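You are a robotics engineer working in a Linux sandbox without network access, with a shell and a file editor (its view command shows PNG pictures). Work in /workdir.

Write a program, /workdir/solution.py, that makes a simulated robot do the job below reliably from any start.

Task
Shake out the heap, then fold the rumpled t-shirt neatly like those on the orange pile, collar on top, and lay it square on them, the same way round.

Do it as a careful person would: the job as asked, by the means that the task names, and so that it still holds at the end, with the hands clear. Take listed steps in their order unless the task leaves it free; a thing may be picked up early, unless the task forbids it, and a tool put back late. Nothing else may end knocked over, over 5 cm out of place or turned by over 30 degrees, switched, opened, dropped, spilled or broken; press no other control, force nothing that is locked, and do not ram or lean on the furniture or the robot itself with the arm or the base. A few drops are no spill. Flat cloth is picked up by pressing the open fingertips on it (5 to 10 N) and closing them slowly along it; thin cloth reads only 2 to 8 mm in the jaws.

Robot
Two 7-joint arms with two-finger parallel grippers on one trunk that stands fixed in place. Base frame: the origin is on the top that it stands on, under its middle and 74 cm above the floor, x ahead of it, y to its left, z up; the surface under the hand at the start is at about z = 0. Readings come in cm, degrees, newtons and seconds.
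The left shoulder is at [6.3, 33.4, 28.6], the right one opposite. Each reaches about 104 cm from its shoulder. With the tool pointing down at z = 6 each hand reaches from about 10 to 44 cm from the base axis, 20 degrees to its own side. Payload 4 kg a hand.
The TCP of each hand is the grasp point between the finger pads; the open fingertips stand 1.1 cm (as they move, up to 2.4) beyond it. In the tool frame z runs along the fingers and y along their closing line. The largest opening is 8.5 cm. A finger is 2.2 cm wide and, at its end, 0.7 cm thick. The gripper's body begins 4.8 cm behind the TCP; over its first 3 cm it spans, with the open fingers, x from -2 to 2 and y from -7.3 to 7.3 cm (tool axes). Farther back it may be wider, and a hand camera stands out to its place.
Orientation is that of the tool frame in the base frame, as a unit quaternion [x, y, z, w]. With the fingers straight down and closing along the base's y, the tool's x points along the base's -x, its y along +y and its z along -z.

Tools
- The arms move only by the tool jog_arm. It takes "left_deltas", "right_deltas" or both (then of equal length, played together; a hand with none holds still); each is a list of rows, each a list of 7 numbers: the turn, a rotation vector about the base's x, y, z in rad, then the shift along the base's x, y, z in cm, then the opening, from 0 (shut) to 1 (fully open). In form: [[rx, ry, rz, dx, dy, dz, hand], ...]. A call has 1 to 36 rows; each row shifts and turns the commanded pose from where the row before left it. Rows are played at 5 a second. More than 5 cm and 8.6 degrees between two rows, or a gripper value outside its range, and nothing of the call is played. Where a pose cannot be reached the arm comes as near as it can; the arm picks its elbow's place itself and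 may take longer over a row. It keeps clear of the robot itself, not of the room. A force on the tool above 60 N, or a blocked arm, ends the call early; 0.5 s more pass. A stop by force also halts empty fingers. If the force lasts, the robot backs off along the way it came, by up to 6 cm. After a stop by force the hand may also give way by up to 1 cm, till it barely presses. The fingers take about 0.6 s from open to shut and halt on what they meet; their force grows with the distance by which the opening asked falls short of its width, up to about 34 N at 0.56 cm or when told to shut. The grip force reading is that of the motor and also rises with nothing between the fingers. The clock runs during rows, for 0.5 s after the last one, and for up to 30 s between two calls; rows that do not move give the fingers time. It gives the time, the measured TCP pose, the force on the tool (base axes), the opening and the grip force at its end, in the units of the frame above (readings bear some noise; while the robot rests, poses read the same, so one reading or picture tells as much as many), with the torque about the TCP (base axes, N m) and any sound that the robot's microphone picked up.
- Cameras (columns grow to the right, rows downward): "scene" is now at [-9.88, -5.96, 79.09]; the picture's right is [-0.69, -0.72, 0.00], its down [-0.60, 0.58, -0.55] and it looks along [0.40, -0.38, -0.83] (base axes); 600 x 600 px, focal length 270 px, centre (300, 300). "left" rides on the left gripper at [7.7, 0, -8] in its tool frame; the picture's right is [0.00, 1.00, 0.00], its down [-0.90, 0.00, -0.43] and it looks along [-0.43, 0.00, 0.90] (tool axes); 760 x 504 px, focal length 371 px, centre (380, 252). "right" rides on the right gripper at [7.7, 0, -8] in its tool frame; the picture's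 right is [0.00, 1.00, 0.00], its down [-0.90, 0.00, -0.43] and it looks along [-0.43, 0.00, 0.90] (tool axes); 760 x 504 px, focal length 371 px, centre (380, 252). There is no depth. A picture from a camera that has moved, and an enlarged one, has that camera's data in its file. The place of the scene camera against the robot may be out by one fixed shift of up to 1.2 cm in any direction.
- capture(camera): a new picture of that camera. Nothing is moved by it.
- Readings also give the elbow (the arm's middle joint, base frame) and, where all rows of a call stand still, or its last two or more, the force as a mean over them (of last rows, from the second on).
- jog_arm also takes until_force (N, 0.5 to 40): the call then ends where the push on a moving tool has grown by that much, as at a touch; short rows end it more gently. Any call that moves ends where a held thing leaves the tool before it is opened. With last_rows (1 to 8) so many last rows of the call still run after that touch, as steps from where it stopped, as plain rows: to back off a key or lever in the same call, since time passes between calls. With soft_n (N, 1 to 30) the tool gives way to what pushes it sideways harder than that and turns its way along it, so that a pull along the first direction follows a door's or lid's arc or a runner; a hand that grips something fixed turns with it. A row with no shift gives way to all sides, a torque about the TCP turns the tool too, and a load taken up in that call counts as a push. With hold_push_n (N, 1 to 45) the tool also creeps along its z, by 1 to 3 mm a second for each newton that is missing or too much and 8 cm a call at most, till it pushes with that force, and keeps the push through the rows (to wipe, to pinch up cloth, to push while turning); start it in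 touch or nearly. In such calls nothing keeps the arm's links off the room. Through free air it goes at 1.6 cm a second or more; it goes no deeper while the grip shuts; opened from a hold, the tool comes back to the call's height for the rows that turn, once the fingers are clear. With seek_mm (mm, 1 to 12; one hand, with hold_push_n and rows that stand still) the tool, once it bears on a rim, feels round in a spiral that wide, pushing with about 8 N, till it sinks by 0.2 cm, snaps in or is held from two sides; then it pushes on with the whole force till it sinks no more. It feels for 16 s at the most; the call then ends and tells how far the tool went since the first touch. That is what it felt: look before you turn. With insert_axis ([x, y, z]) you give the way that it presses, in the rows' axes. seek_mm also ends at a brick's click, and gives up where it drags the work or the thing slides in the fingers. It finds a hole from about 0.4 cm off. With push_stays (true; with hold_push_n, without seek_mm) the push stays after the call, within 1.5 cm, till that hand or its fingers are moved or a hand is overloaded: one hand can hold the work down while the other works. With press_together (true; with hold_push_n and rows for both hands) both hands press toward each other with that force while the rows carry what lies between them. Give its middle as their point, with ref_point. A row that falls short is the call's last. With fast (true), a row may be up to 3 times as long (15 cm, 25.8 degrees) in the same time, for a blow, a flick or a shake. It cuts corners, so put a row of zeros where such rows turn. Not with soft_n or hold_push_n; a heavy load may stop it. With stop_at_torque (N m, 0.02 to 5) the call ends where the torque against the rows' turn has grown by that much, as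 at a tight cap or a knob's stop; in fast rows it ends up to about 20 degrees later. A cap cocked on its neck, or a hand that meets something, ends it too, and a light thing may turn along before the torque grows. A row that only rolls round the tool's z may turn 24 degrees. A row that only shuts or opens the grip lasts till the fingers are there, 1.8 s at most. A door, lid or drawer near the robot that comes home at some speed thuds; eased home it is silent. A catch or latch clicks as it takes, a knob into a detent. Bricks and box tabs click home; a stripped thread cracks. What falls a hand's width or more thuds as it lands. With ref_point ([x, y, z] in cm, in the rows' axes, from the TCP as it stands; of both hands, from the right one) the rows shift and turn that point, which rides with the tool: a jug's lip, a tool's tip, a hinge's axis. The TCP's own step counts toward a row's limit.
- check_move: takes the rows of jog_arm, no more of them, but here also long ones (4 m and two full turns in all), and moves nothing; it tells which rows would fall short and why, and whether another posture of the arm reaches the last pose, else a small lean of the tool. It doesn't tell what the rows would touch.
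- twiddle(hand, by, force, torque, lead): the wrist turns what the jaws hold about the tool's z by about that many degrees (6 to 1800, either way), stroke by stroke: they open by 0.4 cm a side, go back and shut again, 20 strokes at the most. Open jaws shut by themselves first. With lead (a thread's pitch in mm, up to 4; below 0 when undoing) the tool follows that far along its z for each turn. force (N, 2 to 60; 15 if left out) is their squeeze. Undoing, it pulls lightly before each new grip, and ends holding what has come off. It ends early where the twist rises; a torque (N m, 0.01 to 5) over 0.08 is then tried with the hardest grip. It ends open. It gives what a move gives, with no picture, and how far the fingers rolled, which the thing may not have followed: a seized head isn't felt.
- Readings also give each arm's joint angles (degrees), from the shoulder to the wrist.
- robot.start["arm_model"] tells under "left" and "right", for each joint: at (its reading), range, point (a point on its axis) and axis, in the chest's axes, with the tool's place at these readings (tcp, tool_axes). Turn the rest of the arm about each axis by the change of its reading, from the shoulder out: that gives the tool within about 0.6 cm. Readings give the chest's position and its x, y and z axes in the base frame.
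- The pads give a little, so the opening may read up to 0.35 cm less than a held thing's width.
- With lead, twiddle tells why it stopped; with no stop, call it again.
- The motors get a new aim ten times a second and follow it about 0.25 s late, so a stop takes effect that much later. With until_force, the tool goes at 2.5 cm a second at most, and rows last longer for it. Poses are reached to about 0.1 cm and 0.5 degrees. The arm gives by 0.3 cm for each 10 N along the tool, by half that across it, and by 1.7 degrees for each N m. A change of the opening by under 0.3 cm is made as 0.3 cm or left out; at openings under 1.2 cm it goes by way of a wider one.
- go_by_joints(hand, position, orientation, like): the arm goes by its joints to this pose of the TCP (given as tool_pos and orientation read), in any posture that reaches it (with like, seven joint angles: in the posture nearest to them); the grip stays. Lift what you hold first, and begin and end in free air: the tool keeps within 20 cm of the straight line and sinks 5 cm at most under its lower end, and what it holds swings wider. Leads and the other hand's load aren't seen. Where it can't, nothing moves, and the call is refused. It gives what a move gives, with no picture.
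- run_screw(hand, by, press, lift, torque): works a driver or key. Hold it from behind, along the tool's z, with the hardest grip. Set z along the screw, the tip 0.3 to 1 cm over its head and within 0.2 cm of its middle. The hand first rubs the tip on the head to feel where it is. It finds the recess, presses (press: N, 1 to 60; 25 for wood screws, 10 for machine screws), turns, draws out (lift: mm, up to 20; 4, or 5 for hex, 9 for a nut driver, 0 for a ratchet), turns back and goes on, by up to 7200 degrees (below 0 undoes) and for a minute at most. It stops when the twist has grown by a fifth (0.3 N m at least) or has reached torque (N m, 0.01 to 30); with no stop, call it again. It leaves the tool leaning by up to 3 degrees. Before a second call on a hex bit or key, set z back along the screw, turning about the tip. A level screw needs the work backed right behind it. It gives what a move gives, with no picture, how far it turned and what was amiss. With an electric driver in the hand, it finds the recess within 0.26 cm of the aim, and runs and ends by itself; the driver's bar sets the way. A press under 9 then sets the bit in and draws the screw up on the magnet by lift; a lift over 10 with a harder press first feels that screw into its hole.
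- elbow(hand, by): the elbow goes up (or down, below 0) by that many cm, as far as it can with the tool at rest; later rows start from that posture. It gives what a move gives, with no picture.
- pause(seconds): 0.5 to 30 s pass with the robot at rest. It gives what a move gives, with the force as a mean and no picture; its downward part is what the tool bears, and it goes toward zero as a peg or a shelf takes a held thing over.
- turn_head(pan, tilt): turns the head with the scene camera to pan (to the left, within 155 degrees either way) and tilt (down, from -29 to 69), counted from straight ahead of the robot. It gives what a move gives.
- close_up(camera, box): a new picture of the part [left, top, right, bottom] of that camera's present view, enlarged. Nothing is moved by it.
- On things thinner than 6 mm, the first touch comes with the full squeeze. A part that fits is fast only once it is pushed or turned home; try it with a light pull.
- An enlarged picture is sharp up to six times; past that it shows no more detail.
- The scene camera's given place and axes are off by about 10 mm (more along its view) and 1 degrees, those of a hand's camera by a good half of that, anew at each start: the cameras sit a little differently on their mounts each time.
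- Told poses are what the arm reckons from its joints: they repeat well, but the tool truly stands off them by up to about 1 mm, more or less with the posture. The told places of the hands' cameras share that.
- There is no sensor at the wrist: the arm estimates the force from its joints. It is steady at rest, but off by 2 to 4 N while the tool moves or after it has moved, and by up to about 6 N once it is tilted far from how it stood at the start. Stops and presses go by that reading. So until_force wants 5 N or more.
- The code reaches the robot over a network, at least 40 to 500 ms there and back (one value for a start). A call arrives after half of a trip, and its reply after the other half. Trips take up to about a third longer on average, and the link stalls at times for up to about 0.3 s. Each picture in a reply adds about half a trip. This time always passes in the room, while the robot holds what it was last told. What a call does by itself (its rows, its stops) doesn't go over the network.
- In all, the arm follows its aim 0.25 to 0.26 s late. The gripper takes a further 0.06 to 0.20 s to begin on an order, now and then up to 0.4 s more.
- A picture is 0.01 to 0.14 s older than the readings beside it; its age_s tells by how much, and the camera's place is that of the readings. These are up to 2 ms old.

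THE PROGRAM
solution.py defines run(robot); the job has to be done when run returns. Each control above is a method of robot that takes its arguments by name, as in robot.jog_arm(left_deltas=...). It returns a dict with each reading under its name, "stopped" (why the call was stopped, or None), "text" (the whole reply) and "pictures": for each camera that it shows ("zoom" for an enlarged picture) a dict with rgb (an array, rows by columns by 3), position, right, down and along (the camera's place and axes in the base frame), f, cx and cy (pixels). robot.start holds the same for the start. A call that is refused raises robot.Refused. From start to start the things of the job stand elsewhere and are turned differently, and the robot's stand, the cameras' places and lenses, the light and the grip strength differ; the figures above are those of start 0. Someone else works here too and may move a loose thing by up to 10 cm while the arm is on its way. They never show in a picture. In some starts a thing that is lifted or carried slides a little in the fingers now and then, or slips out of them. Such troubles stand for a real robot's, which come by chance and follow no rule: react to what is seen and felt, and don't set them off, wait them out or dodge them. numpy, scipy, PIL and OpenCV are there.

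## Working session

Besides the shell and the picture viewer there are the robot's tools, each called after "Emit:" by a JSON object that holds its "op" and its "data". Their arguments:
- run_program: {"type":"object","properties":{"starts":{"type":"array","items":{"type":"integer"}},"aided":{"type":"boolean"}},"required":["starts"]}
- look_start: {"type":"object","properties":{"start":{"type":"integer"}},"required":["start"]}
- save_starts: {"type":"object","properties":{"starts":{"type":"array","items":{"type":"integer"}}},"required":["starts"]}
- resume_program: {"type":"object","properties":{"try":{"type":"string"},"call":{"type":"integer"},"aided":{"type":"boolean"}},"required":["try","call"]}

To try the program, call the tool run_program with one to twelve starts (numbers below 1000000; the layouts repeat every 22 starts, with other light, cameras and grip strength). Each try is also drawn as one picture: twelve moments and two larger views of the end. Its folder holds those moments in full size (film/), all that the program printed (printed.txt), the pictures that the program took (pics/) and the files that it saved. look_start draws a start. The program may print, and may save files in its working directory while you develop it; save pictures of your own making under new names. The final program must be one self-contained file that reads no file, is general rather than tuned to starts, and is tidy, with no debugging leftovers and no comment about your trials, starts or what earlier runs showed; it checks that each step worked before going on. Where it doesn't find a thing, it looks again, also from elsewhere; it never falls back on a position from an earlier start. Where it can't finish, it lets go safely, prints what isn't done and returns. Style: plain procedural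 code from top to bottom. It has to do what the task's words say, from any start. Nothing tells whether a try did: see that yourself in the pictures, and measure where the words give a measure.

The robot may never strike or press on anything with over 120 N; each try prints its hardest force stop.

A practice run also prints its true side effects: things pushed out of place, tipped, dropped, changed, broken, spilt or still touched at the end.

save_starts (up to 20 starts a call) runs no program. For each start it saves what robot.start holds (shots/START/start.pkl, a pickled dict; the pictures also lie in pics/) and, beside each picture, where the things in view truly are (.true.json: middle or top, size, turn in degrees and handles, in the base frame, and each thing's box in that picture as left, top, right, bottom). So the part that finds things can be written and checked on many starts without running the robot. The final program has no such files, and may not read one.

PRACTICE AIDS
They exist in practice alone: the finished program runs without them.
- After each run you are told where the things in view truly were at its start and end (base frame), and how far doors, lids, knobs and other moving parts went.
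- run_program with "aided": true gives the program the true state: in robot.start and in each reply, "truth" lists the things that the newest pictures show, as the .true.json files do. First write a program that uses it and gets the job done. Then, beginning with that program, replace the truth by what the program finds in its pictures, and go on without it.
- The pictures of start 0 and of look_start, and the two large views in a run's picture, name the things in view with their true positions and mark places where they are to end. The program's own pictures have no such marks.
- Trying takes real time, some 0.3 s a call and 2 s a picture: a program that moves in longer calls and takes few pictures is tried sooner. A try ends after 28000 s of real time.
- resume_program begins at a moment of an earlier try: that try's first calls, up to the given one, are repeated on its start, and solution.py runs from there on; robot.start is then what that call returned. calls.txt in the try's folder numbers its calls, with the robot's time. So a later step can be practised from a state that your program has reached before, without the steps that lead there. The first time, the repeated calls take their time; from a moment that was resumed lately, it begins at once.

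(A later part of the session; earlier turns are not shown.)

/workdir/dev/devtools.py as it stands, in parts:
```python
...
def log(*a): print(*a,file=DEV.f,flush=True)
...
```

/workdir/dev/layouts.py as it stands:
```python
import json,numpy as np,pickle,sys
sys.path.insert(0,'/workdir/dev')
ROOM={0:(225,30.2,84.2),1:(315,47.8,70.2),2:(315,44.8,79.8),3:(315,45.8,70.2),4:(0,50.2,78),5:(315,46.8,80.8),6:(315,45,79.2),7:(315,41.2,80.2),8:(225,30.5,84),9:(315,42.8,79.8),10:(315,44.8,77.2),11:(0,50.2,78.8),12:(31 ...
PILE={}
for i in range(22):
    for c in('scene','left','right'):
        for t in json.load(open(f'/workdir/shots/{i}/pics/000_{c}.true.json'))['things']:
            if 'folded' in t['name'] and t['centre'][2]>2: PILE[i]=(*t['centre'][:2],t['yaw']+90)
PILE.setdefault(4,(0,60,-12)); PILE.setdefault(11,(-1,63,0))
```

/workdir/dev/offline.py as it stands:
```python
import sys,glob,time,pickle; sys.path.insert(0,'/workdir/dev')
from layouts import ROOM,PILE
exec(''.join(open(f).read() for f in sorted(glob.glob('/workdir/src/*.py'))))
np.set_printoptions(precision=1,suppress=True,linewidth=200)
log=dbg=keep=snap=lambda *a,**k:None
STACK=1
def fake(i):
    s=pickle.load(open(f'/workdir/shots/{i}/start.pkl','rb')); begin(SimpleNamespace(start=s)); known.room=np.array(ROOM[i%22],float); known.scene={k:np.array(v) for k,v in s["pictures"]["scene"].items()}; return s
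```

```bash
cd /workdir; cat src/85*.py; cat dev/t_dry.py
```

```text
# ---------------------------------------------------------------- the folds and their places
# The shirt is folded face down: one side, the other side, then the hem up to the shoulders. It is turned over
# onto the pile. A pair of paths has the hem's before the sleeve's, or that toward the shirt's +x before the other.

SIDE_SPAN = length(SIDE_GRIPS[1] - SIDE_GRIPS[0])
END_INSET = 2.1  # cm from the strip's sides to where the hands hold its ends
STRIP = np.array([[HALF_WIDTH, 0], [HALF_WIDTH, SHIRT_LENGTH], [-HALF_WIDTH, SHIRT_LENGTH], [-HALF_WIDTH, 0]])
ONCE_FOLDED = np.vstack([STRIP[:2], HALF_OUTLINE[-2::-1] * [-1, 1]])
SLANT = 0.12


def joined(*parts):
    """One pair of paths from pairs of points and pairs of paths."""
    return np.concatenate([np.reshape(part, (2, -1, 3)) for part in parts], 1)


def over(starts, creases, height):
    """The paths on which held cloth goes from the starts to their mirror images beyond the creases."""
    out = (starts - creases)[:, None]
    rise = length(out) * [0.55, 0.72, 0.52, 0] + [1.5, 1.5, 1.5, height]
    return at(creases[:, None] + out * np.array([[0.65], [0], [-0.65], [-1]]), rise)


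def first_fold_points(side, span=SIDE_SPAN):
    """The paths that lay down the shirt which hangs by one side, and fold that side over along side * x."""
    crease = np.array([[-31.5, 43], [-31, 38.5], [-22, 32], [-7.5, 19], [0.3, 9.3]] + [[HALF_WIDTH, 1.5]] * 4)
    flap = np.array([[0, 1]] * 4 + [[0.45, 0.89], [0.87, 0.5], [0, 0.8], [-0.7, 0.55], [-1, 0]])
    behind, pair = HALF_WIDTH - crease[:, 0], []
    for x, y in SIDE_GRIPS:
        across, up = (crease + (x - HALF_WIDTH + 0.6) * flap).T
        pair.append(np.c_[side * across, y + SLANT * behind, up + SLANT * (20 - y) * np.minimum(behind / 15, 1)])
    middle = np.mean(pair, 0)
    return middle + normed(pair - middle) * (span - np.linspace(0, 1.5, len(flap)))[:, None] / 2


def open_grips(side):
    """Where the open side is held, when the other one is folded along side * x."""
    return SIDE_GRIPS * [-side, 1]


def second_fold_points(side, grips):
    return joined(at(grips, 2), over(grips, np.c_[[-side * HALF_WIDTH] * 2, grips[:, 1]], 1.8))


def end_grips(half_width, along):
    return np.c_[(half_width - END_INSET) * np.array([1, -1]), np.broadcast_to(along, 2)]


def halving_points(half_width=HALF_WIDTH, hem=0.0, crease=SHIRT_LENGTH / 2 - 0.5):
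    grips = end_grips(half_width, hem + INSET)
    return joined(at(grips, 0), over(grips, end_grips(half_width, crease), 2.5))


def stacking_points(half_width=HALF_WIDTH, size=SHIRT_LENGTH / 2):
    """The paths, in the pile's frame, that lay down the folded shirt which hangs by its open end."""
    way = (-size / 2 - 1, size + 1), (-size / 2, size - 4.5), (-1.5, 11), (5, 5), (size / 2 - 3.6, 2.2)
    return np.array([[[x, y, known.pile_top + z] for x, z in way] for y in end_grips(half_width, 0)[:, 0]])


def pinch_cost(pair, first_hand, frame, outward, slack):
    """The planned cost of a pair of paths in the frame, which start with a pinch."""
    return plan_strokes(in_hands(pair, first_hand, frame), frame[2] + outward, slack)[0]


@remembered
def stacking_hand():
    """The hand that takes the folded shirt's +x side to the pile."""
    return min(HANDS, key=lambda hand: pinch_cost(stacking_points()[:, ::-1], hand, known.pile, 0, 0))


@remembered
def strip_places():
    """Frames in which the shirt can be halved and picked up for the pile, and the cost of that in each."""
    halving, lifting = halving_points()[:, [0, 2, -1]], joined(*[at(end_grips(HALF_WIDTH, 43), z) for z in (0, 10)])

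    def reach(frames):
        return rough_cost(lifting, stacking_hand(), frames) + np.minimum(*(rough_cost(halving, h, frames) for h in HANDS))

    places = [(cost - reach(frame) + pinch_cost(lifting, stacking_hand(), frame, 90, 15)
               + min(pinch_cost(halving, h, frame, -90, 45) for h in HANDS), *frame)
              for cost, frame in best_frames(STRIP, reach, 70, 3, 4)]
    places = np.array(sorted(places)[:25])
    log('strip places',stacking_hand(),places[:6].round().tolist())
    return places[:, 1:], places[:, 0]


@remembered
def second_fold_costs(side, hem_hand):
    """For each of the strip's places, the cost of the second fold and all that follows it."""
    points = second_fold_points(side, open_grips(side))[:, [0, 2, -1]]
    frames, costs = strip_places()
    return costs + [pinch_cost(points, hem_hand, frame, 90 + 90 * side, 30) for frame in frames]


def finishing_costs(side, hem_hand, frames):
    """For the once folded shirt in each frame, the cost of drawing it to each of the strip's places and finishing there."""
    frames = np.asarray(frames)[..., None, :]
    shift = placed(open_grips(side), strip_places()[0]) - placed(open_grips(side), frames)
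    pull, aside = ((shift * unit(frames[..., 2:] + turn)).sum(-1) for turn in (90 + 90 * side, 90))
    drawing = 0.1 * pull + 1.5 * np.maximum(2 - pull, 0) ** 2 + 0.4 * np.maximum(abs(aside) - 0.3 * abs(pull), 0) ** 2
    return drawing.sum(-1) + second_fold_costs(side, hem_hand)


@remembered
def first_fold_places(side, hem_hand, next_hand=None):
    """(cost, frame) of the best places for the first fold, and for the second one or for next_hand to take the other hem."""
    laying, taking = first_fold_points(side)[:, [-1, 5, 3, 1]], joined(*[at(open_grips(side), z) for z in (0, 5)])

    def reach(frames):
        cramped = (np.maximum(5 - table_room(placed(SIDE_CORNERS * [-side, 1], frames)), 0) ** 2).sum(-1)
        cost = rough_cost(laying, hem_hand, frames) + rough_cost(taking, next_hand or hem_hand, frames) + cramped
        return cost if next_hand else cost + finishing_costs(side, hem_hand, frames).min(-1)

    places = [(cost + pinch_cost(laying, hem_hand, frame, 0, 0) - rough_cost(laying, hem_hand, frame)
               + pinch_cost(taking, next_hand or hem_hand, frame, 90 + 90 * side, 30)
               - rough_cost(taking, next_hand or hem_hand, frame), frame)
              for cost, frame in best_frames(ONCE_FOLDED * [side, 1], reach, 10, 4, 4)]
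    places = sorted(places, key=lambda place: place[0])[:3]
    log('places',side,hem_hand,next_hand,[(round(c),f.round().tolist()) for c,f in places])
    return places


@remembered
def best_hold():
    """The side to fold first and the hand for its hem that suit the room best."""
    return min(((side, hand) for side in (1, -1) for hand in HANDS), key=lambda hold: first_fold_places(*hold)[0][0])


def laying_options(side, hem_hand):
    """(cost, frame, way, whether folding goes on from there) for laying down the shirt that hangs by that side.

    Where the room does not let the folding go on, it is laid so that its other side can be taken.
    """
    changing = first_fold_places(*best_hold())[0][0] + (50 if side != best_hold()[0] else 100)
    options = [(cost, frame, side, True) for cost, frame in first_fold_places(side, hem_hand)]
    options += [(cost + changing, frame, way, False) for way in (1, -1)
                for cost, frame in first_fold_places(way, hem_hand, best_hold()[1])]
    return sorted(options, key=lambda option: option[0])[:3]


def showing_points(hem_hand, near):
    """Points from which the shirt hangs by one side, with its face or its back toward the scene camera."""
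    points = np.c_[[0, 0], SIDE_GRIPS[:, 1] - 19, SIDE_GRIPS[:, 0] + 31][:, None]

    def reach(frames):
        sight = frames[:, :2] - known.scene["position"][:2]
        return (rough_cost(points, hem_hand, frames) + 20 * (1 - abs((normed(sight) * unit(frames[:, 2])).sum(1)))
                + 0.1 * abs(length(sight) - 50) + 0.03 * length(frames[:, :2] - near))

    return in_hands(points, hem_hand, best_frames([[-4, -20], [4, -20], [4, 26], [-4, 26]], reach)[0][1])


# ---------------------------------------------------------------- folding

def take_side(sides):
    """Hang the shirt by the hem's corner and the sleeve of one of the sides. Gives the hem's hand, or None if it cannot."""
    extra = {h: min(laying_options(side, h)[0][0] for side in (1, -1)) for h in HANDS}
    extra = {h: 0.6 * (cost - min(extra.values())) for h, cost in extra.items()}
    options = [(pair_cost(**by_hand(at(grips, 0)[:, None], h)), by_hand(at(grips, 0), h), outward, h)
               for grips, outward in sides for h in HANDS]

    def plans():
        for rough, starts, outward, hand in sorted(options, key=lambda option: option[0] + extra[option[3]]):
            if rough < 90:
                cost, paths = plan_carry(starts, showing_points(hand, starts[hand][:2]), outward, 30)
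                if path_clearance({h: opened(path[[0, 0]], outward) for h, path in paths.items()}) > 0.3:
                    yield cost + extra[hand], paths, outward, hand

    plan = cheapest(plans(), 60)
    log('take side',[round(o[0]) for o in options],plan[0])
    if plan[0] > 150:
        return None
    _, paths, outward, hem_hand = plan
    pinch(paths, outward)
    carry(paths)
    return hem_hand


def fold_first_side(hem_hand):
    """Lay the hanging shirt down and fold the held side over. Gives its frame and side, and whether folding can go on."""
    span = min(stretch(42) - 1, SIDE_SPAN + 1.5)
    if span < 31:
        raise Failed("the hands do not hold one side of the shirt")
    apart = fingertips("left") - fingertips("right")
    follow({h: [changed(known.pose[h], sign * (span - length(apart)) / 2 * normed(apart))] for h, sign in SIGNS.items()})
    shake(HANDS, 1)
    settle(HANDS)
    starts = {h: fingertips(h) for h in HANDS}
    side = facing_side(starts[hem_hand], starts[OTHER[hem_hand]])

    def plans():
        for rough, frame, way, last in laying_options(side, hem_hand):
            cost, paths = plan_carry(starts, in_hands(first_fold_points(way, span), hem_hand, frame), slack=30)
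            yield rough + 0.5 * cost, paths, frame, way, last

    cost, paths, frame, way, last = cheapest(plans(), laying_options(side, hem_hand)[0][0] + 25)
    log('first fold',way,hem_hand,round(cost),frame,'span',span,'side',side,last)
    known.shirt = placed([[-5 * way, 23]], frame)[0]
    paths = carry(paths)
    settle(HANDS)
    snap('zhang')
    follow({h: path[1:6] for h, path in paths.items()}, 3.5)
    follow({h: path[6:] for h, path in paths.items()}, 2.5)
    release(HANDS, -3.5 * way * unit(frame[2]))
    return frame, way, last


def take_open_side(frame, side):
    """Hang the once folded shirt by its other side. Gives the hem's hand."""
    frame, grips = open_side(find_shirt(), frame, side)
    hem_hand = take_side([(placed(grips, frame), frame[2] + 90 + 90 * side)])
    if hem_hand is None:
        raise Failed("the shirt's open side is out of reach")
    return hem_hand


def draw_open_side(frame, side):
    """Pinch the open side and draw the shirt flat by it, to where it can be halved. Gives the plan for folding that side."""
    frame, grips = open_side(find_shirt(), frame, side)
    outward, flat = frame[2] + 90 + 90 * side, open_grips(side)
    flat[1, 1] = max(flat[1, 1], flat[0, 1] + (length(grips[1] - grips[0]) ** 2 - np.ptp(flat[:, 0]) ** 2) ** 0.5)
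    costs = np.array([finishing_costs(side, h, frame) + rough_cost(at(grips, 0)[:, None], h, frame) for h in HANDS])

    def plans():
        for k, place in zip(*np.unravel_index(np.argsort(costs, None)[:5], costs.shape)):
            hand, goal = HANDS[k], strip_places()[0][place]
            starts, ends = in_hands(at(grips, 0)[:, None], hand, frame), in_hands(second_fold_points(side, flat), hand, goal)
            points = {h: np.vstack([starts[h], starts[h] + 2 * UP, ends[h]]) for h in HANDS}
            for path in points.values():
                path[1:, 2] = np.maximum(path[1:, 2], known.pile_top + 1.5 - np.maximum(pile_distance(path[1:]) - 3, 0))
            cost, paths = plan_strokes(points, outward, 30, wrap(goal[2] - frame[2]) * (np.arange(7) > 1))
            yield costs[k, place] + 0.5 * cost, paths, points, hand, goal

    cost, paths, points, hem_hand, goal = cheapest(plans(), costs.min() + 15)
    log('second fold',side,hem_hand,round(cost),round(costs.min()),frame,goal,grips.tolist())
    pinch(paths, outward)
    known.shirt = placed([[0, 23]], goal)[0]
    follow({h: path[[1, 2, 2]] for h, path in paths.items()}, 2.5)
    return goal, hem_hand, {h: changed(path[3:], -points[h][3:]) for h, path in paths.items()}


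def fold_second_side(frame, side):
    """Fold the open side over, so that the strip is as wide as the pile. Gives the strip's frame."""
    frame, hem_hand, paths = draw_open_side(frame, side)
    view = shirt_view(plan_view(scene_picture(at(placed(STRIP * [1.8, 1], frame), 0)), known.shirt, 70, 0.5))
    seen = crease_frame(view, frame, side)
    log('! drawn',None if seen is None else (within(seen[:2],frame),wrap(seen[2]-frame[2]))); dbg(view,'drawn',view.shirt,lines=[placed(STRIP,frame if seen is None else seen)]); log('FRAME drawn',frame)
    frame = frame if seen is None else seen
    grips = within([fingertips(hem_hand), fingertips(OTHER[hem_hand])], frame)
    points = in_hands(second_fold_points(side, grips)[:, 1:], hem_hand, frame)
    follow({h: changed(paths[h], points[h]) for h in HANDS}, 2.5)
    release(HANDS, 3.5 * side * unit(frame[2]))
    return frame


def halve(frame):
    """Fold the strip's hem up to its shoulders. Gives its frame."""
    frame, half_width, hem, crease = measure_strip(find_shirt(), frame)
    points = halving_points(half_width, hem, crease)
    cost, paths = cheapest((plan_strokes(in_hands(points, h, frame), frame[2] - 90, 45) for h in HANDS), 20)
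    log('! halve',round(cost))
    pinch(paths, frame[2] - 90)
    known.shirt = placed([[0, 35]], frame)[0]
    follow({h: path[1:] for h, path in paths.items()}, 3.0)
    release(HANDS, 3.5 * unit(frame[2] + 90))
    return frame


def stack(frame):
    """Lift the folded shirt by its open end and turn it over onto the pile."""
    measure_pile(look_down(known.pile, 48, known.pile_top), known.shirt)
    frame, size, end = measure_packet(shirt_view(look_down(known.shirt, 50, 1.0)), frame)
    starts = by_hand(placed(at(end_grips(size[0] / 2, end - 3.6), 0), frame), stacking_hand())
    ends = in_hands(stacking_points(size[0] / 2, size[1]), stacking_hand(), known.pile)
    cost, paths = plan_carry(starts, ends, frame[2] + 90, 15)
    log('stack',round(cost))
    pinch(paths, frame[2] + 90, 4.0, 1.4)
    paths = carry(paths, 3.5)
    settle(HANDS)
    snap('over',26)
    follow({h: path[1:] for h, path in paths.items()}, 2.5)
    known.shirt = known.pile[:2]
    snap('down',22)
    release(HANDS, 3.5 * unit(known.pile[2]))


def check_stack():
    v=look_down(known.pile[:2],44,known.pile_top+1.0); dbg(v,'endclose',lines=[placed(np.array([[1,1],[1,-1],[-1,-1],[-1,1]])*known.pile_size/2,known.pile)])
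    v=watch(known.pile[:2],50,known.pile_top+1.0); dbg(v,'end'); log('! done')


import os,sys; sys.path.insert(0,'/workdir/dev')
exec(open('/workdir/solution.py').read().replace("open('log.txt','a')","open('/dev/null','a')")); exec(open('/workdir/dev/fakebot.py').read())
from layouts import *
import json,time
V=os.environ.get('V')
def short(a):
    k=a[0]
    return f'spread {a[4]:.0f}' if k=='spread' else f'take {a[2]:.0f}' if k=='take side' else f'Z{a[1]}{a[2][0]} {a[3]} {a[4].round()} {a[-1]}' if k=='first fold' else f'B{a[2][0]} {a[3]}/{a[4]} {a[6].round()}' if k=='second fold' else ' '.join(map(str,a))
def low():
    if b.low[0]<0.3: print('LOW',b.low[0],b.low[1],b.low[2][:3],end=' | ')
    if b.short: print('SHORT',b.short,end=' | ')
    b.low=(9,None); b.short=0
snap=dbg=save_state=lambda *a,**k:None
def take_tip(hand,expected):
    travel({hand:viewing_poses(hand,at(expected,0),38,{})[0]}); way=angle(expected-fingertips(OTHER[hand])[:2])
    pinch(plan_strokes({hand: at([expected] * 3, [0, 15, 30])}, way, 30)[1],way)
def watch(middle,size,z): stand_back(at(middle,z),0.4*size)
plan_view=take_picture=scene_picture=measure_pile=lambda *a:None
W=SimpleNamespace()
def take_far_corner(*a): raise SystemError('no side')
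def shirt_view(v):
    low(); W.n+=1
    if W.n>14: raise SystemError('loop')
    xy=square(known.shirt,90); poly=placed(W.poly,W.frame)
    m=cv2.fillPoly(np.zeros(xy.shape[:2],np.uint8),[np.round((poly-xy[0,0])/PIXEL).astype(np.int32)],1)>0
    return SimpleNamespace(xy=xy,shirt=m,seen=m|True,rim=xy[m&(signed_distance(~m)<1.5*PIXEL)])
def log(*a):
    k=a[0]
    if k=='FAILED':
        W.n+=1; W.fails+=1
        if W.fails>int(os.environ.get('F',1)): print(*a); raise SystemError('failed')
    if k=='spread': W.frame,W.side=a[2],a[3]; W.poly=np.array([[-28,0],[28,0],[18,35],[-18,35]])*[1,W.side]
    if k=='first fold': W.frame=a[4]; W.poly=ONCE_FOLDED*[a[1],1]; W.held=a[8]
    if k=='second fold': W.frame=a[6]
    if k=='FRAME drawn': W.poly=STRIP
    if k=='! halve': W.poly=np.array([[10.6,22.5],[10.6,46.5],[-10.6,46.5],[-10.6,22.5]])
    if k in('places','strip places'):
        if V: print(*a)
    elif k=='! halve' or not str(k).startswith(('[','  ','stretch','trail','!','PINCH','FRAME','shirt area')): print(short(a),end=' | ')
def free_sides(view):
    for s in ((1,-1) if MODE<2 else (1,)):
        g=placed(np.array([[14.4*s,33*W.side],[23*s,0]]),W.frame); yield g,W.frame[2]+(90-90*s)+15*s*W.side
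def facing_side(h,s): return -W.held
def check_stack(): low(); print('DONE',end=' ')
def survey():
    known.room=np.array(ROOM[i%22],float); known.pile=np.array(PILE[i],float); known.pile_size=np.array([23,21.]); known.pile_top=4.1
    known.scene={k:np.array(v) for k,v in b.start['pictures']['scene'].items()}
    if i==4: known.pile=np.array([0.1,54.8,-22])
    if abs(wrap(known.pile[2]-known.room[0]))>90: known.pile[2]+=180
    return []
def find_pile_and_heap(p):
    travel({h:viewing_poses(h,at([35,15*SIGNS[h]],0),42,{})[0] for h in HANDS[:1]})
    W.frame=np.r_[[np.array(t['centre'][:2]) for t in json.load(open(f'/workdir/shots/{i}/pics/000_scene.true.json'))['things'] if 'club' in t['name']][0],0]
    W.poly=10*unit(np.arange(0,360,30)); return W.frame[:2]
def disk(name):
    f0=globals()[name].__wrapped__
    def f(*a):
        p=f'/tmp/cache/{i}_{name}_{"_".join(map(str,a))}.pkl'
        if not os.path.exists(p): pickle.dump(f0(*a),open(p,'wb'))
        return pickle.load(open(p,'rb'))
    globals()[name]=f
os.makedirs('/tmp/cache',exist_ok=True)
_travel=travel
def travel(*o):
    try: _travel(*o)
    except Failed:
        pickle.dump(({k:v for k,v in vars(known).items() if k!='robot'},o),open(f'/tmp/stuck{i}.pkl','wb')); raise
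for n in('strip_places','first_fold_places','second_fold_costs','spread_places'): disk(n)
for a in sys.argv[1:]:
    i,MODE=map(int,a.split('.')); W.n=W.fails=0; W.held=1 if MODE%2==0 else -1
    for f in list(globals().values()):
        if hasattr(f,'cache_clear'): f.cache_clear()
    b=Bot(i); t=time.time(); print(a,end=': ')
    try: _run(b)
    except Exception: print('    EXC',_tb.format_exc().strip().split('\n')[-1],[(f.name,f.lineno) for f in _tb.extract_tb(sys.exc_info()[2])][-3:])
    print('cpu',round(time.time()-t,1),'sim',b.r['time'],'resets',b.resets,flush=True)
```

```bash
cd /workdir; cat dev/m.py dev/t_fr.py dev/sum.py dev/t_sheet.py; python dev/m.py 015 6 300 sheet; 
```

```text
# m.py RUN cols width pattern[,pattern] [starts]: montage of debug pictures
import sys,glob,re; sys.path.insert(0,'/workdir/dev'); from mont import mont
run,cols,w,pat=sys.argv[1:5]; fs=[]
for d in ([f'/workdir/runs/{run}_start{s}' for s in sys.argv[5:]] or sorted(glob.glob(f'/workdir/runs/{run}_start*'))):
    fs+=[f for f in sorted(glob.glob(d+'/dbg_*.png')) if f.split('_')[-1][:-4] in pat.split(',')]
mont(fs,'/workdir/view/m.png',int(cols),int(w),[f.split('start')[-1].replace('/dbg_',' ')[:-4] for f in fs]); print(len(fs))
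# t_fr.py RUN cols k name[,name] [starts]: views in their logged frames
exec(open('/workdir/dev/t_z.py').read().split('\nif __name__')[0])
run,cols,k,names=sys.argv[1:5]; ims=[];labs=[]
BOX=dict(z=((-32,-8),(32,54)),drawn=((-32,-8),(32,54)),strip=((-18,-8),(18,54)),packet=((-18,18),(18,54)))
for d in ([f'/workdir/runs/{run}_start{s}' for s in sys.argv[5:]] or sorted(glob.glob(f'/workdir/runs/{run}_start*'))):
    n=0; seen=set()
    for l in open(d+'/log.txt'):
        m=re.match(r'\[(\d+) ',l); n=int(m[1]) if m else n
        m=re.match(r'FRAME (\w+) \[(.*)\]',l)
        if m and m[1] in names.split(',') and (m[1],m[2]) not in seen:
            seen.add((m[1],m[2])); frame=np.array(m[2].split(),float); f=f'{d}/view_{n:03d}_{m[1]}.pkl'
            if not glob.glob(f): continue
            im,px,shirt=shirt_frame_view(f,frame,*BOX.get(m[1],BOX['packet']),int(k))
            for x in(-10.6,10.6): cv2.polylines(im,[px([[x,0],[x,46.5]])],True,(255,255,0),1)
            if m[1] in('z','drawn'): cv2.polylines(im,[px(OUTLINE)],True,(0,255,0),1)
            if shirt:
                for i,c in enumerate(within(np.array(shirt['own_corners']+[shirt['neck']]),frame)): cv2.circle(im,tuple(px(c).tolist()),3,(0,0,255),-1); cv2.putText(im,'0123N'[i],tuple(px(c).tolist()),0,0.6,(0,255,255),2)
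            cv2.putText(im,f"{d.split('start')[-1]} {n} {m[1]}",(3,18),0,0.6,(255,255,0),2); ims.append(im[...,::-1])
H=max(i.shape[0] for i in ims); W=max(i.shape[1] for i in ims); cols=int(cols)
out=np.zeros((-(-len(ims)//cols)*H,cols*W,3),np.uint8)
for j,i in enumerate(ims): out[j//cols*H:j//cols*H+i.shape[0],j%cols*W:j%cols*W+i.shape[1]]=i
cv2.imwrite('/workdir/view/m.png',out); print(out.shape)
import sys,re,glob
run=sys.argv[1]
def r1(l): return re.sub(r'(\.\d)\d+',r'\1',re.sub(' +',' ',l.replace('np.float64','').replace('(','').replace(')','').replace("'",'')))
for d in ([f'/workdir/runs/{run}_start{s}' for s in sys.argv[2:]] or sorted(glob.glob(f'/workdir/runs/{run}_start*'))):
    out=[]; n=0; last=''
    for l in open(d+'/log.txt'):
        l=l.rstrip(); m=re.match(r'\[(\d+) (\w+)',l)
        if m:
            n=m.group(1)
            if 'left the tool' in l: out.append(f'{n}:SLIP')
            elif re.search(r'stopped|out of reach|blocked',l) and m.group(2)!='elbow': out.append(f'{n}:'+re.search(r'(stopped|out of reach|blocked).{0,30}',l).group(0))
            w=re.search(r'wall=\d+/(\d+)',l); wall=w.group(1) if w else wall
        elif l.startswith('PINCH'): out.append('P'+l[6:].replace(' ','').replace('0.','.'))
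        elif l.startswith('  File'): out.append(l.split()[-1])
        elif l.startswith('  stretch'):
            if out[-1].startswith('st'): out.pop()
            out.append('st'+'/'.join(l.split()[1:]))
        elif l.startswith('sheet'): out.append(f'{n}:sheet '+l.split()[1])
        elif l.startswith('take side'): out.append('take '+r1(l.split()[-1]))
        elif l.startswith('first fold'): out.append(f'{n}:Z '+' '.join(l.split()[2:5]))
        elif l.startswith('second fold'): out.append(f'{n}:D '+r1(l.split(']',1)[1].split()[0]))
        elif l.startswith('FAILED'):
            t=f'F {l[7:30]}@'+r1(l.split('[')[-1].split(',')[-3 if l.count(',')>2 else 0])
            if t!=last: out.append(f'{n}:'+t)
            last=t; continue
        elif l.startswith(('stack','!')): out.append(f'{n}:'+r1(l))
    print(d.split('start')[-1],f'({wall}s)',' '.join(out))
exec(open('/workdir/dev/offline.py').read())
from mont import mont
def load(f):
    pic,mid,size,z,shirt,k=pickle.load(open(f,'rb')); vars(known).update(k); known.scene=pic; known.chest=np.array([0,0,28.6]); return plan_view(pic,mid,size,z),shirt
def show(v,shirt,lines=(),pts=()):
    im=cv2.resize(v.rgb,None,fx=2,fy=2); px=lambda p:np.round((np.asarray(p)[...,:2]-v.xy[0,0])/PIXEL*2).astype(np.int32)
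    im[cv2.resize((~v.seen).astype(np.uint8),None,fx=2,fy=2)>0]//=2
    for l,c in lines: cv2.polylines(im,[px(l)],True,c,2)
    for p,c in pts: cv2.circle(im,tuple(px(p).tolist()),6,c,-1)
    lab=[('0123N'[i],px(c)) for i,c in enumerate(shirt['own_corners']+[shirt['neck']])] if shirt else []
    for t,p in lab: cv2.circle(im,tuple(p.tolist()),4,(0,0,255),-1)
    im=np.ascontiguousarray(np.rot90(im[::-1],1)); n=len(im)
    for t,(u,w) in lab: cv2.putText(im,t,(int(n-1-w),int(n-1-u)),0,0.8,(0,255,255),2)
    return im[...,::-1].copy()
if __name__=='__main__':
    ims=[];labs=[]
    _fit=fit_sheet
    def fit_sheet(v):
        global F; F=_fit(v); return F
    for f in sys.argv[2:]:
        v,shirt=load(f); v=shirt_view(v); name=f.split('start')[-1].replace('/view_',' ')[:-4]
        if not v.shirt.any(): continue
        s=measure_strip(v)
        if s:
            print(name,vars(s),is_neat(s)); ims.append(show(v,shirt,[(placed([[0,0],[0,46]],e),(0,255,0)) for e in s.edges.values()]+[(placed([[-10,46.8],[10,46.8]],s.frame),(255,255,0)),(placed([[-10,s.hem],[10,s.hem]],s.frame),(255,255,0))])); labs.append(name); continue
        sides=list(free_sides(v)); e,frame,fold=F
        edge=between(np.vstack([OUTLINE,OUTLINE[:1]]),10)
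        lines=[(placed(folded_over(edge,fold),frame),(0,255,0))]+[([g,g+7*unit(o)],(255,255,255)) for gs,o in sides for g in gs]
        ims.append(show(v,shirt,lines,[(g,c) for gs,o in sides for g,c in zip(gs,((255,0,0),(255,255,0)))])); labs.append(f'{name} {e:.2f}')
    mont(ims,sys.argv[1],6,330,labs)
34
```

View /workdir/view/m.png

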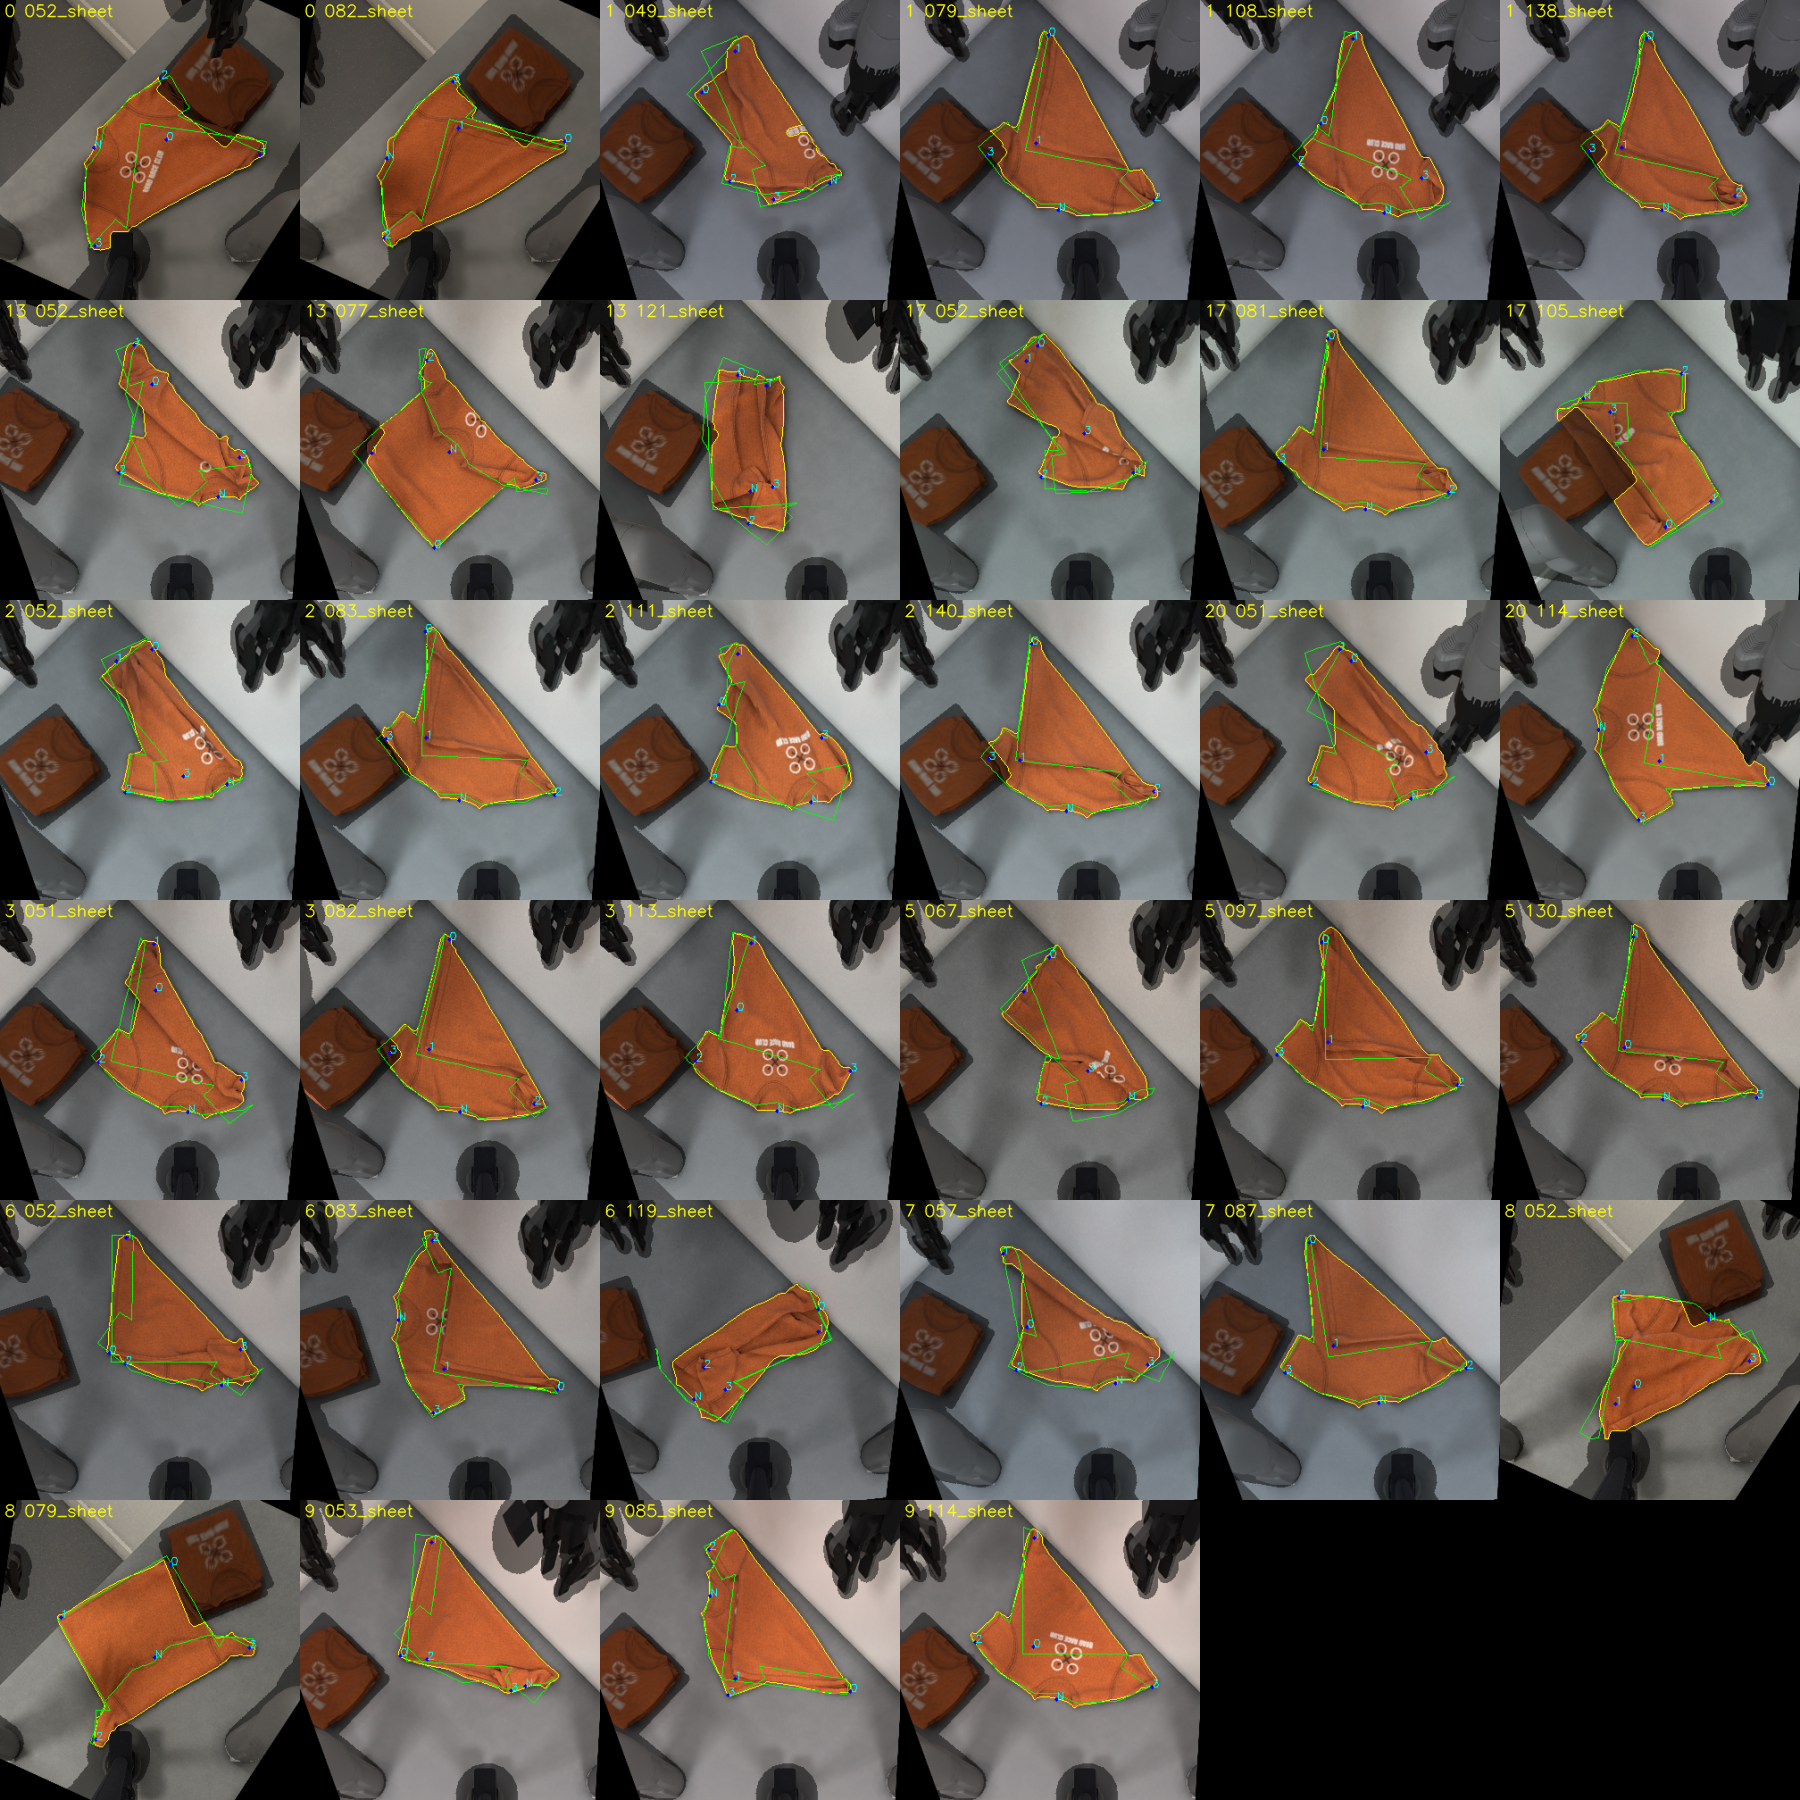

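```bash
cd /workdir; python dev/sum.py 015; grep -h "take side" runs/015_start*/log.txt | head -50
```

```text
0 (3383s) 0:! slant 0.2 P[.36] P[.44] st56.6/5.5 52:sheet 0.63 take inf P[.36] P[.24] st56.8/4.2 82:sheet 0.69 take 14.8 P[.44,.36] st43.0/5.6 96:Z 1 right 115 107:! open [-0.5 -0. ] 0.0 [17. 3.9] [27.5 38.1] 107:D [ P[.24,.4] 112:! drawn None 116:! strip [22.1 21.5] out 22.5 hem [-1.5 -1.6 -1.7 -1.9 -2.3 -2.6 -2.9] shoulders [45.1 45.6 45.6 44.8 44.5 44.9 43.7] 116:! halve 18 P[.24,.36] 125:! packet [21.7 23.7] 0.7 [10.8 10.8] 125:stack 14 P[.24,.52] 139:! done
1 (3288s) 0:! slant 0.1 P[.52] P[.48] st46.3/3.9 49:sheet 2.32 take inf P[.28] P[.28] st54.3/1.9 79:sheet 0.75 take inf P[.41] P[.52] st51.6/3.5 108:sheet 1.15 take inf P[.28] P[.28] st54.2/3.8 138:sheet 0.81 take inf 138:! out of wall time
13 (3321s) 0:! slant 0.2 P[.45] P[.28] st51.5/4.4 52:sheet 2.41 take inf P[.28] P[.39] st43.8/4.1 77:sheet 1.17 take 21.2 P[.2,.36] st38.1/4.2 87:Z 1 left 120 97:! open [ 1. -0.] 4.0 [15.5 7.2] [22.5 43.6] 97:D [62.9 P[.28,.25] 102:! drawn array[1.9, 0. ], 10.0 106:! strip [19.6 20.5] out 20.7 hem [ 1.1 0.9 0.8 0.8 -0.7 -0.5 -1. ] shoulders [44.4 43.6 43.4 41.8 40.5 39.8 38.7] 106:! halve 30 109:F no clear way for the ha@ pinch 111:! strip [19.5 20.4] out 20.9 hem [ 1. 1. 0.7 0.9 -0.6 -0.7 -0.9] shoulders [44.3 43.5 43.2 41.9 40.4 39.9 38.6] 111:! halve 32 116:! strip [19.5 20.4] out 20.9 hem [ 1. 1. 0.7 0.9 -0.6 -0.6 -0.9] shoulders [44.3 43.5 43.2 41.9 40.4 39.9 38.6] 116:! halve 32 121:sheet 2.5 take inf 121:! out of wall time
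17 (3581s) 0:! slant 0.1 P[.26] P[.49] st51.2/5.4 52:sheet 1.92 take inf P[.26] P[.33] st54.2/2.9 81:sheet 0.77 take 144.0 P[.33,.26] st40.7/3.3 94:Z -1 right 259 103:F the first fold has no s@ retried 105:sheet 1.04 take 21.0 P[.4,.4] st40.7/4.2 118:Z -1 left 118 127:! open [-1.2 0. ] -1.0 [15.2 0.7] [25.4 31.3] 127:D [ P[.4,.4] 134:! drawn array[3.6, 0. ], 5.5 139:! strip [18.1 20.1] out 21.7 hem [-2. -1.3 -1.4 -1.4 -1.5 -1.5 -1.5] shoulders [46.3 46.2 45.6 45.3 45.6 46.5 45.9] 139:! halve 51 P[.33,.17] 149:! packet [22.7 24.9] 0.9 [ 9.7 11.7] 149:stack 54 P[.59,.53] 164:! done
2 (3312s) 0:! slant 0.2 P[.38] P[.35] st48.8/3.5 52:sheet 1.53 take inf P[.45] P[.29] st54.1/2.9 83:sheet 0.55 take inf P[.32] P[.38] st48.7/4.8 111:sheet 1.43 take inf P[.32] P[.29] st54.1/2.7 140:sheet 0.73 take inf 140:! out of wall time
20 (3846s) 0:! slant 0 P[.35] P[.53] st46.2/4.5 51:sheet 1.98 take inf P[.33] P[.28] 64:F an arm would come too n@ follow P[.25] P[.33] st56.7/3.6 114:sheet 0.7 take 13.4 P[.35,.35] st42.9/3.6 126:Z 1 right 100 135:! open [1.4 0. ] 2.0 [17.2 4. ] [25.8 37.9] 135:D [56.1 P[.28,.33] 140:! drawn array[0.4, 0. ], 1.5 144:! strip [19.7 20.7] out 21.9 hem [-0.7 -0.5 -0.5 -0.7 -1.3 -2.4 -2.1] shoulders [46.4 47.3 46.1 45. 44.5 44.6 43.3] 144:! halve 22 P[.25,.35] 154:! packet [21.9 25.1] 0.8 [ 9. 11.5] 154:stack 95 157:out of reach, approached as far as the arm P[.25,.47] 172:! done
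3 (3005s) 0:! slant 0 P[.55] P[.32] st51.5/2.6 51:sheet 1.89 take inf P[.25] P[.29] st55.5/3.2 82:sheet 0.38 take inf P[.25] P[.44] st53.9/4.4 113:sheet 1.35 take inf 113:! out of wall time
5 (3039s) 0:! slant 0.1 26:F the shirt's tip was not@ hang_by_side P[.2] P[.36] st48.5/5.1 67:sheet 1.73 take inf P[.32] P[.36] st56.7/2.9 97:sheet 0.8 take inf P[.36] P[.28] st54.2/2.0 130:sheet 0.55 take inf 130:! out of wall time
6 (2968s) 0:! slant 0.2 P[.44] P[.36] st53.9/6.8 52:sheet 1.47 take inf P[.32] P[.4] st56.6/4.6 83:sheet 0.66 take 34.4 P[.4,.36] st42.8/6.2 95:Z 1 right 173 104:! open [ 3.3 -0. ] 5.0 [8.6 6.4] [26.6 33.2] 104:D [54.1 P[.32,.65] 109:! drawn array[-8.5, 0.2], -15.0 113:! strip [15.3 20.8] out 21.7 hem [-4.2 -4.1 -5.2 -5.4 -5. -4.1 -2.9] shoulders [40.7 40.1 40. 40.2 40.4 41.1 40.8] 113:! halve 562 113:F no clear way for the ha@ pinch 115:! strip [15.2 20.9] out 21.7 hem [-4.2 -4.1 -5.2 -5.3 -5. -3.9 -2.9] shoulders [40.6 40.2 40. 40.2 40.4 41.1 41. ] 115:! halve 573 117:! strip [15.3 21. ] out 21.6 hem [-4.2 -4.2 -5.2 -5.3 -5. -3.9 -2.9] shoulders [40.6 40.1 40. 40.1 40.4 41.1 41. ] 117:! halve 561 119:sheet 2.27 take inf 119:! out of wall time
7 (3683s) 0:! slant 0 P[.52] P[.24] st54.0/4.0 57:sheet 2.32 take inf P[.28] P[.28] st56.6/3.7 87:sheet 0.56 take 75.0 P[.28,.28] st43.0/7.2 101:Z 1 left 192 107:out of reach, approached as far as the arm 108:out of reach, approached as far as the arm 111:! open [-4.7 0.1] -8.0 [14.8 0.8] [32.3 29.9] 111:D [60.9 P[.28,.4] 118:! drawn array[-5.1, 0.2], -8.4 123:! strip [17.3 24.6] out 32.3 hem [-0.5 0.9 2.2 3.1 4.2 5.3 6.4] shoulders [51.1 51.2 51.2 51.2 51.1 51. 50.6] 123:! halve 70 P[.32,.52] 132:! packet [25.7 24.4] 0.8 [10.8 9.2] 132:stack 139 P[.24,.6] 148:! done
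8 (3343s) 0:! slant 0.1 P[.4] P[.64] st48.7/6.1 52:sheet 1.56 take inf P[.24] P[.29] st51.4/2.6 79:sheet 0.78 take 39.3 P[.2,.2] st43.2/2.0 92:Z -1 right 141 101:! open [-2.4 0. ] -2.0 [20.7 3. ] [28.5 36.6] 101:D [ P[.48,.35] 106:! drawn array[-3.1, 0.1], -11.3 110:! strip [21. 21.9] out 24.0 hem [3.2 3.5 3.6 3.6 3.2 3.3 3.2] shoulders [50. 51.6 50.8 50.6 51.2 52.3 51.4] 110:! halve 20 P[.73,.33] 119:! packet [23.6 23.4] 0.9 [10. 11.6] 119:stack 11 P[.33,.33] 133:! done
9 (3141s) 0:! slant 0.1 P[.33] P[.35] st54.1/3.3 53:sheet 1.57 take inf P[.2] P[.33] st55.3/3.3 85:sheet 0.53 take inf P[.25] P[.4] st54.1/3.6 114:sheet 0.67 take inf 114:! out of wall time
take side [] inf
take side [58, 0] 14.878284309479533
take side [] inf
take side [] inf
take side [] inf
take side [] inf
take side [] inf
take side [1, 40] 21.211714486561505
take side [] inf
take side [] inf
take side [85, 83] 144.09511571488002
take side [7, 0] 21.01893210580209
take side [] inf
take side [] inf
take side [] inf
take side [] inf
take side [] inf
take side [76, 2] 13.467154181996683
take side [] inf
take side [] inf
take side [] inf
take side [] inf
take side [74, 177] inf
take side [174, 226] inf
take side [] inf
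take side [48, 1] 34.488124302211816
take side [] inf
take side [] inf
take side [40, 105] 75.098348755355
take side [] inf
take side [33, 13] 39.37878151707324
take side [] inf
take side [] inf
take side [53, 127] inf
```

```bash
cd /workdir; python - <<'E'
import re
prev=(0,0)
for l in open('runs/015_start0/log.txt'):
    m=re.match(r'\[(\d+) (\w+) t=([\d.]+) wall=(\d+)/(\d+)\]',l)
    if m:
        t=float(m[3]); w=int(m[5])
        print(f"{m[1]}:{m[2].replace('jog_arm','j')} {t-prev[0]:.1f}/{w-prev[1]}",end=' | '); prev=(t,w)
    elif l.startswith(('PINCH','sheet','first','second','! halve','stack','spread ','trail')): print('\n'+l.split()[0+(l[0]=='!')],round(prev[0]),prev[1],end=': ')
E
python dev/m.py 015 6 320 packet,over,down,endclose 0 8 17 20
```

```text
1:j12 4.0/7 | 4:turn_head0 1.4/5 | 6:j11 3.5/5 | 9:turn_head0 1.5/3 | 11:j5 7.7/25 | 13:j9 33.2/249 | 15:j8 3.4/8 | 16:j4 3.3/75 | 
trail 58 377: 17:j3 1.4/35 | 18:j13 3.5/83 | 19:j4 1.8/37 | 20:j11 3.0/68 | 21:j5 2.4/60 | 23:j5 2.7/57 | 24:j2 1.0/22 | 25:j14 3.4/85 | 
PINCH 77 824: 26:j5 1.6/41 | 
trail 79 865: 27:j4 2.3/40 | 28:j12 3.2/41 | 29:j4 2.7/29 | 30:j12 3.0/32 | 31:j11 3.6/34 | 33:j21 5.3/62 | 34:j3 1.3/17 | 35:j14 3.4/44 | 
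PINCH 104 1164: 
spread 104 1164: 36:j6 2.5/35 | 37:j12 3.5/46 | 38:j1 1.2/18 | 39:j1 0.8/12 | 40:j1 0.8/12 | 41:j1 0.7/11 | 42:j1 0.8/10 | 43:j1 0.8/10 | 44:j1 0.7/10 | 45:j1 0.8/11 | 46:j2 1.0/15 | 47:j8 3.6/46 | 49:j16 3.9/59 | 50:j5 1.6/21 | 51:j7 2.5/5 | 
sheet 129 1485: 53:j5 3.7/7 | 54:j22 5.4/7 | 55:j2 1.3/7 | 56:j14 3.4/42 | 
PINCH 143 1548: 
trail 143 1548: 57:j4 2.3/29 | 58:j13 3.6/38 | 59:j4 2.8/28 | 60:j12 3.0/34 | 61:j8 2.5/27 | 63:j16 4.3/44 | 64:j2 1.1/12 | 65:j14 3.4/42 | 
PINCH 166 1802: 
spread 166 1802: 66:j6 3.2/43 | 67:j14 4.0/51 | 68:j1 1.1/12 | 69:j1 0.8/9 | 70:j1 0.8/9 | 71:j1 0.8/9 | 72:j1 0.8/9 | 73:j1 0.9/10 | 74:j1 0.8/9 | 75:j1 0.8/8 | 76:j2 1.0/10 | 77:j8 3.2/35 | 79:j16 4.1/53 | 80:j5 1.6/20 | 81:j7 3.0/5 | 
sheet 192 2094: 83:j23 8.7/14 | 84:j2 1.3/6 | 85:j14 3.4/56 | 
PINCH 206 2170: 86:j7 2.8/55 | 87:j13 4.4/68 | 88:j1 1.6/34 | 89:j1 1.5/29 | 90:j1 0.8/16 | 91:j1 0.8/16 | 92:j4 2.0/32 | 93:j4 1.4/27 | 94:turn_head0 1.5/36 | 
first 223 2483: 97:j3 2.1/44 | 98:j16 4.9/66 | 99:j4 1.9/14 | 101:j23 5.5/82 | 102:j14 3.4/48 | 103:j5 2.4/27 | 104:j7 2.5/4 | 105:turn_head0 1.3/1 | 
second 247 2769: 108:j17 4.9/10 | 109:j2 1.2/7 | 110:j14 3.5/56 | 
PINCH 256 2842: 111:j3 1.2/16 | 113:j16 3.9/66 | 114:j5 2.2/41 | 115:j7 2.5/4 | 
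halve 266 2969: 117:j10 4.0/7 | 118:j3 1.4/8 | 119:j14 3.5/50 | 
PINCH 275 3034: 120:j19 5.2/71 | 121:j5 2.9/35 | 122:j7 2.5/5 | 124:j5 2.9/5 | 
stack 288 3150: 126:j6 3.8/7 | 127:j2 1.4/8 | 128:j14 3.4/58 | 
PINCH 297 3223: 129:j6 1.8/29 | 130:j13 3.9/44 | 131:j4 1.8/16 | 133:j15 3.7/42 | 135:j5 1.7/18 | 136:j6 2.1/7 | 138:j5 2.0/4 | 16
```

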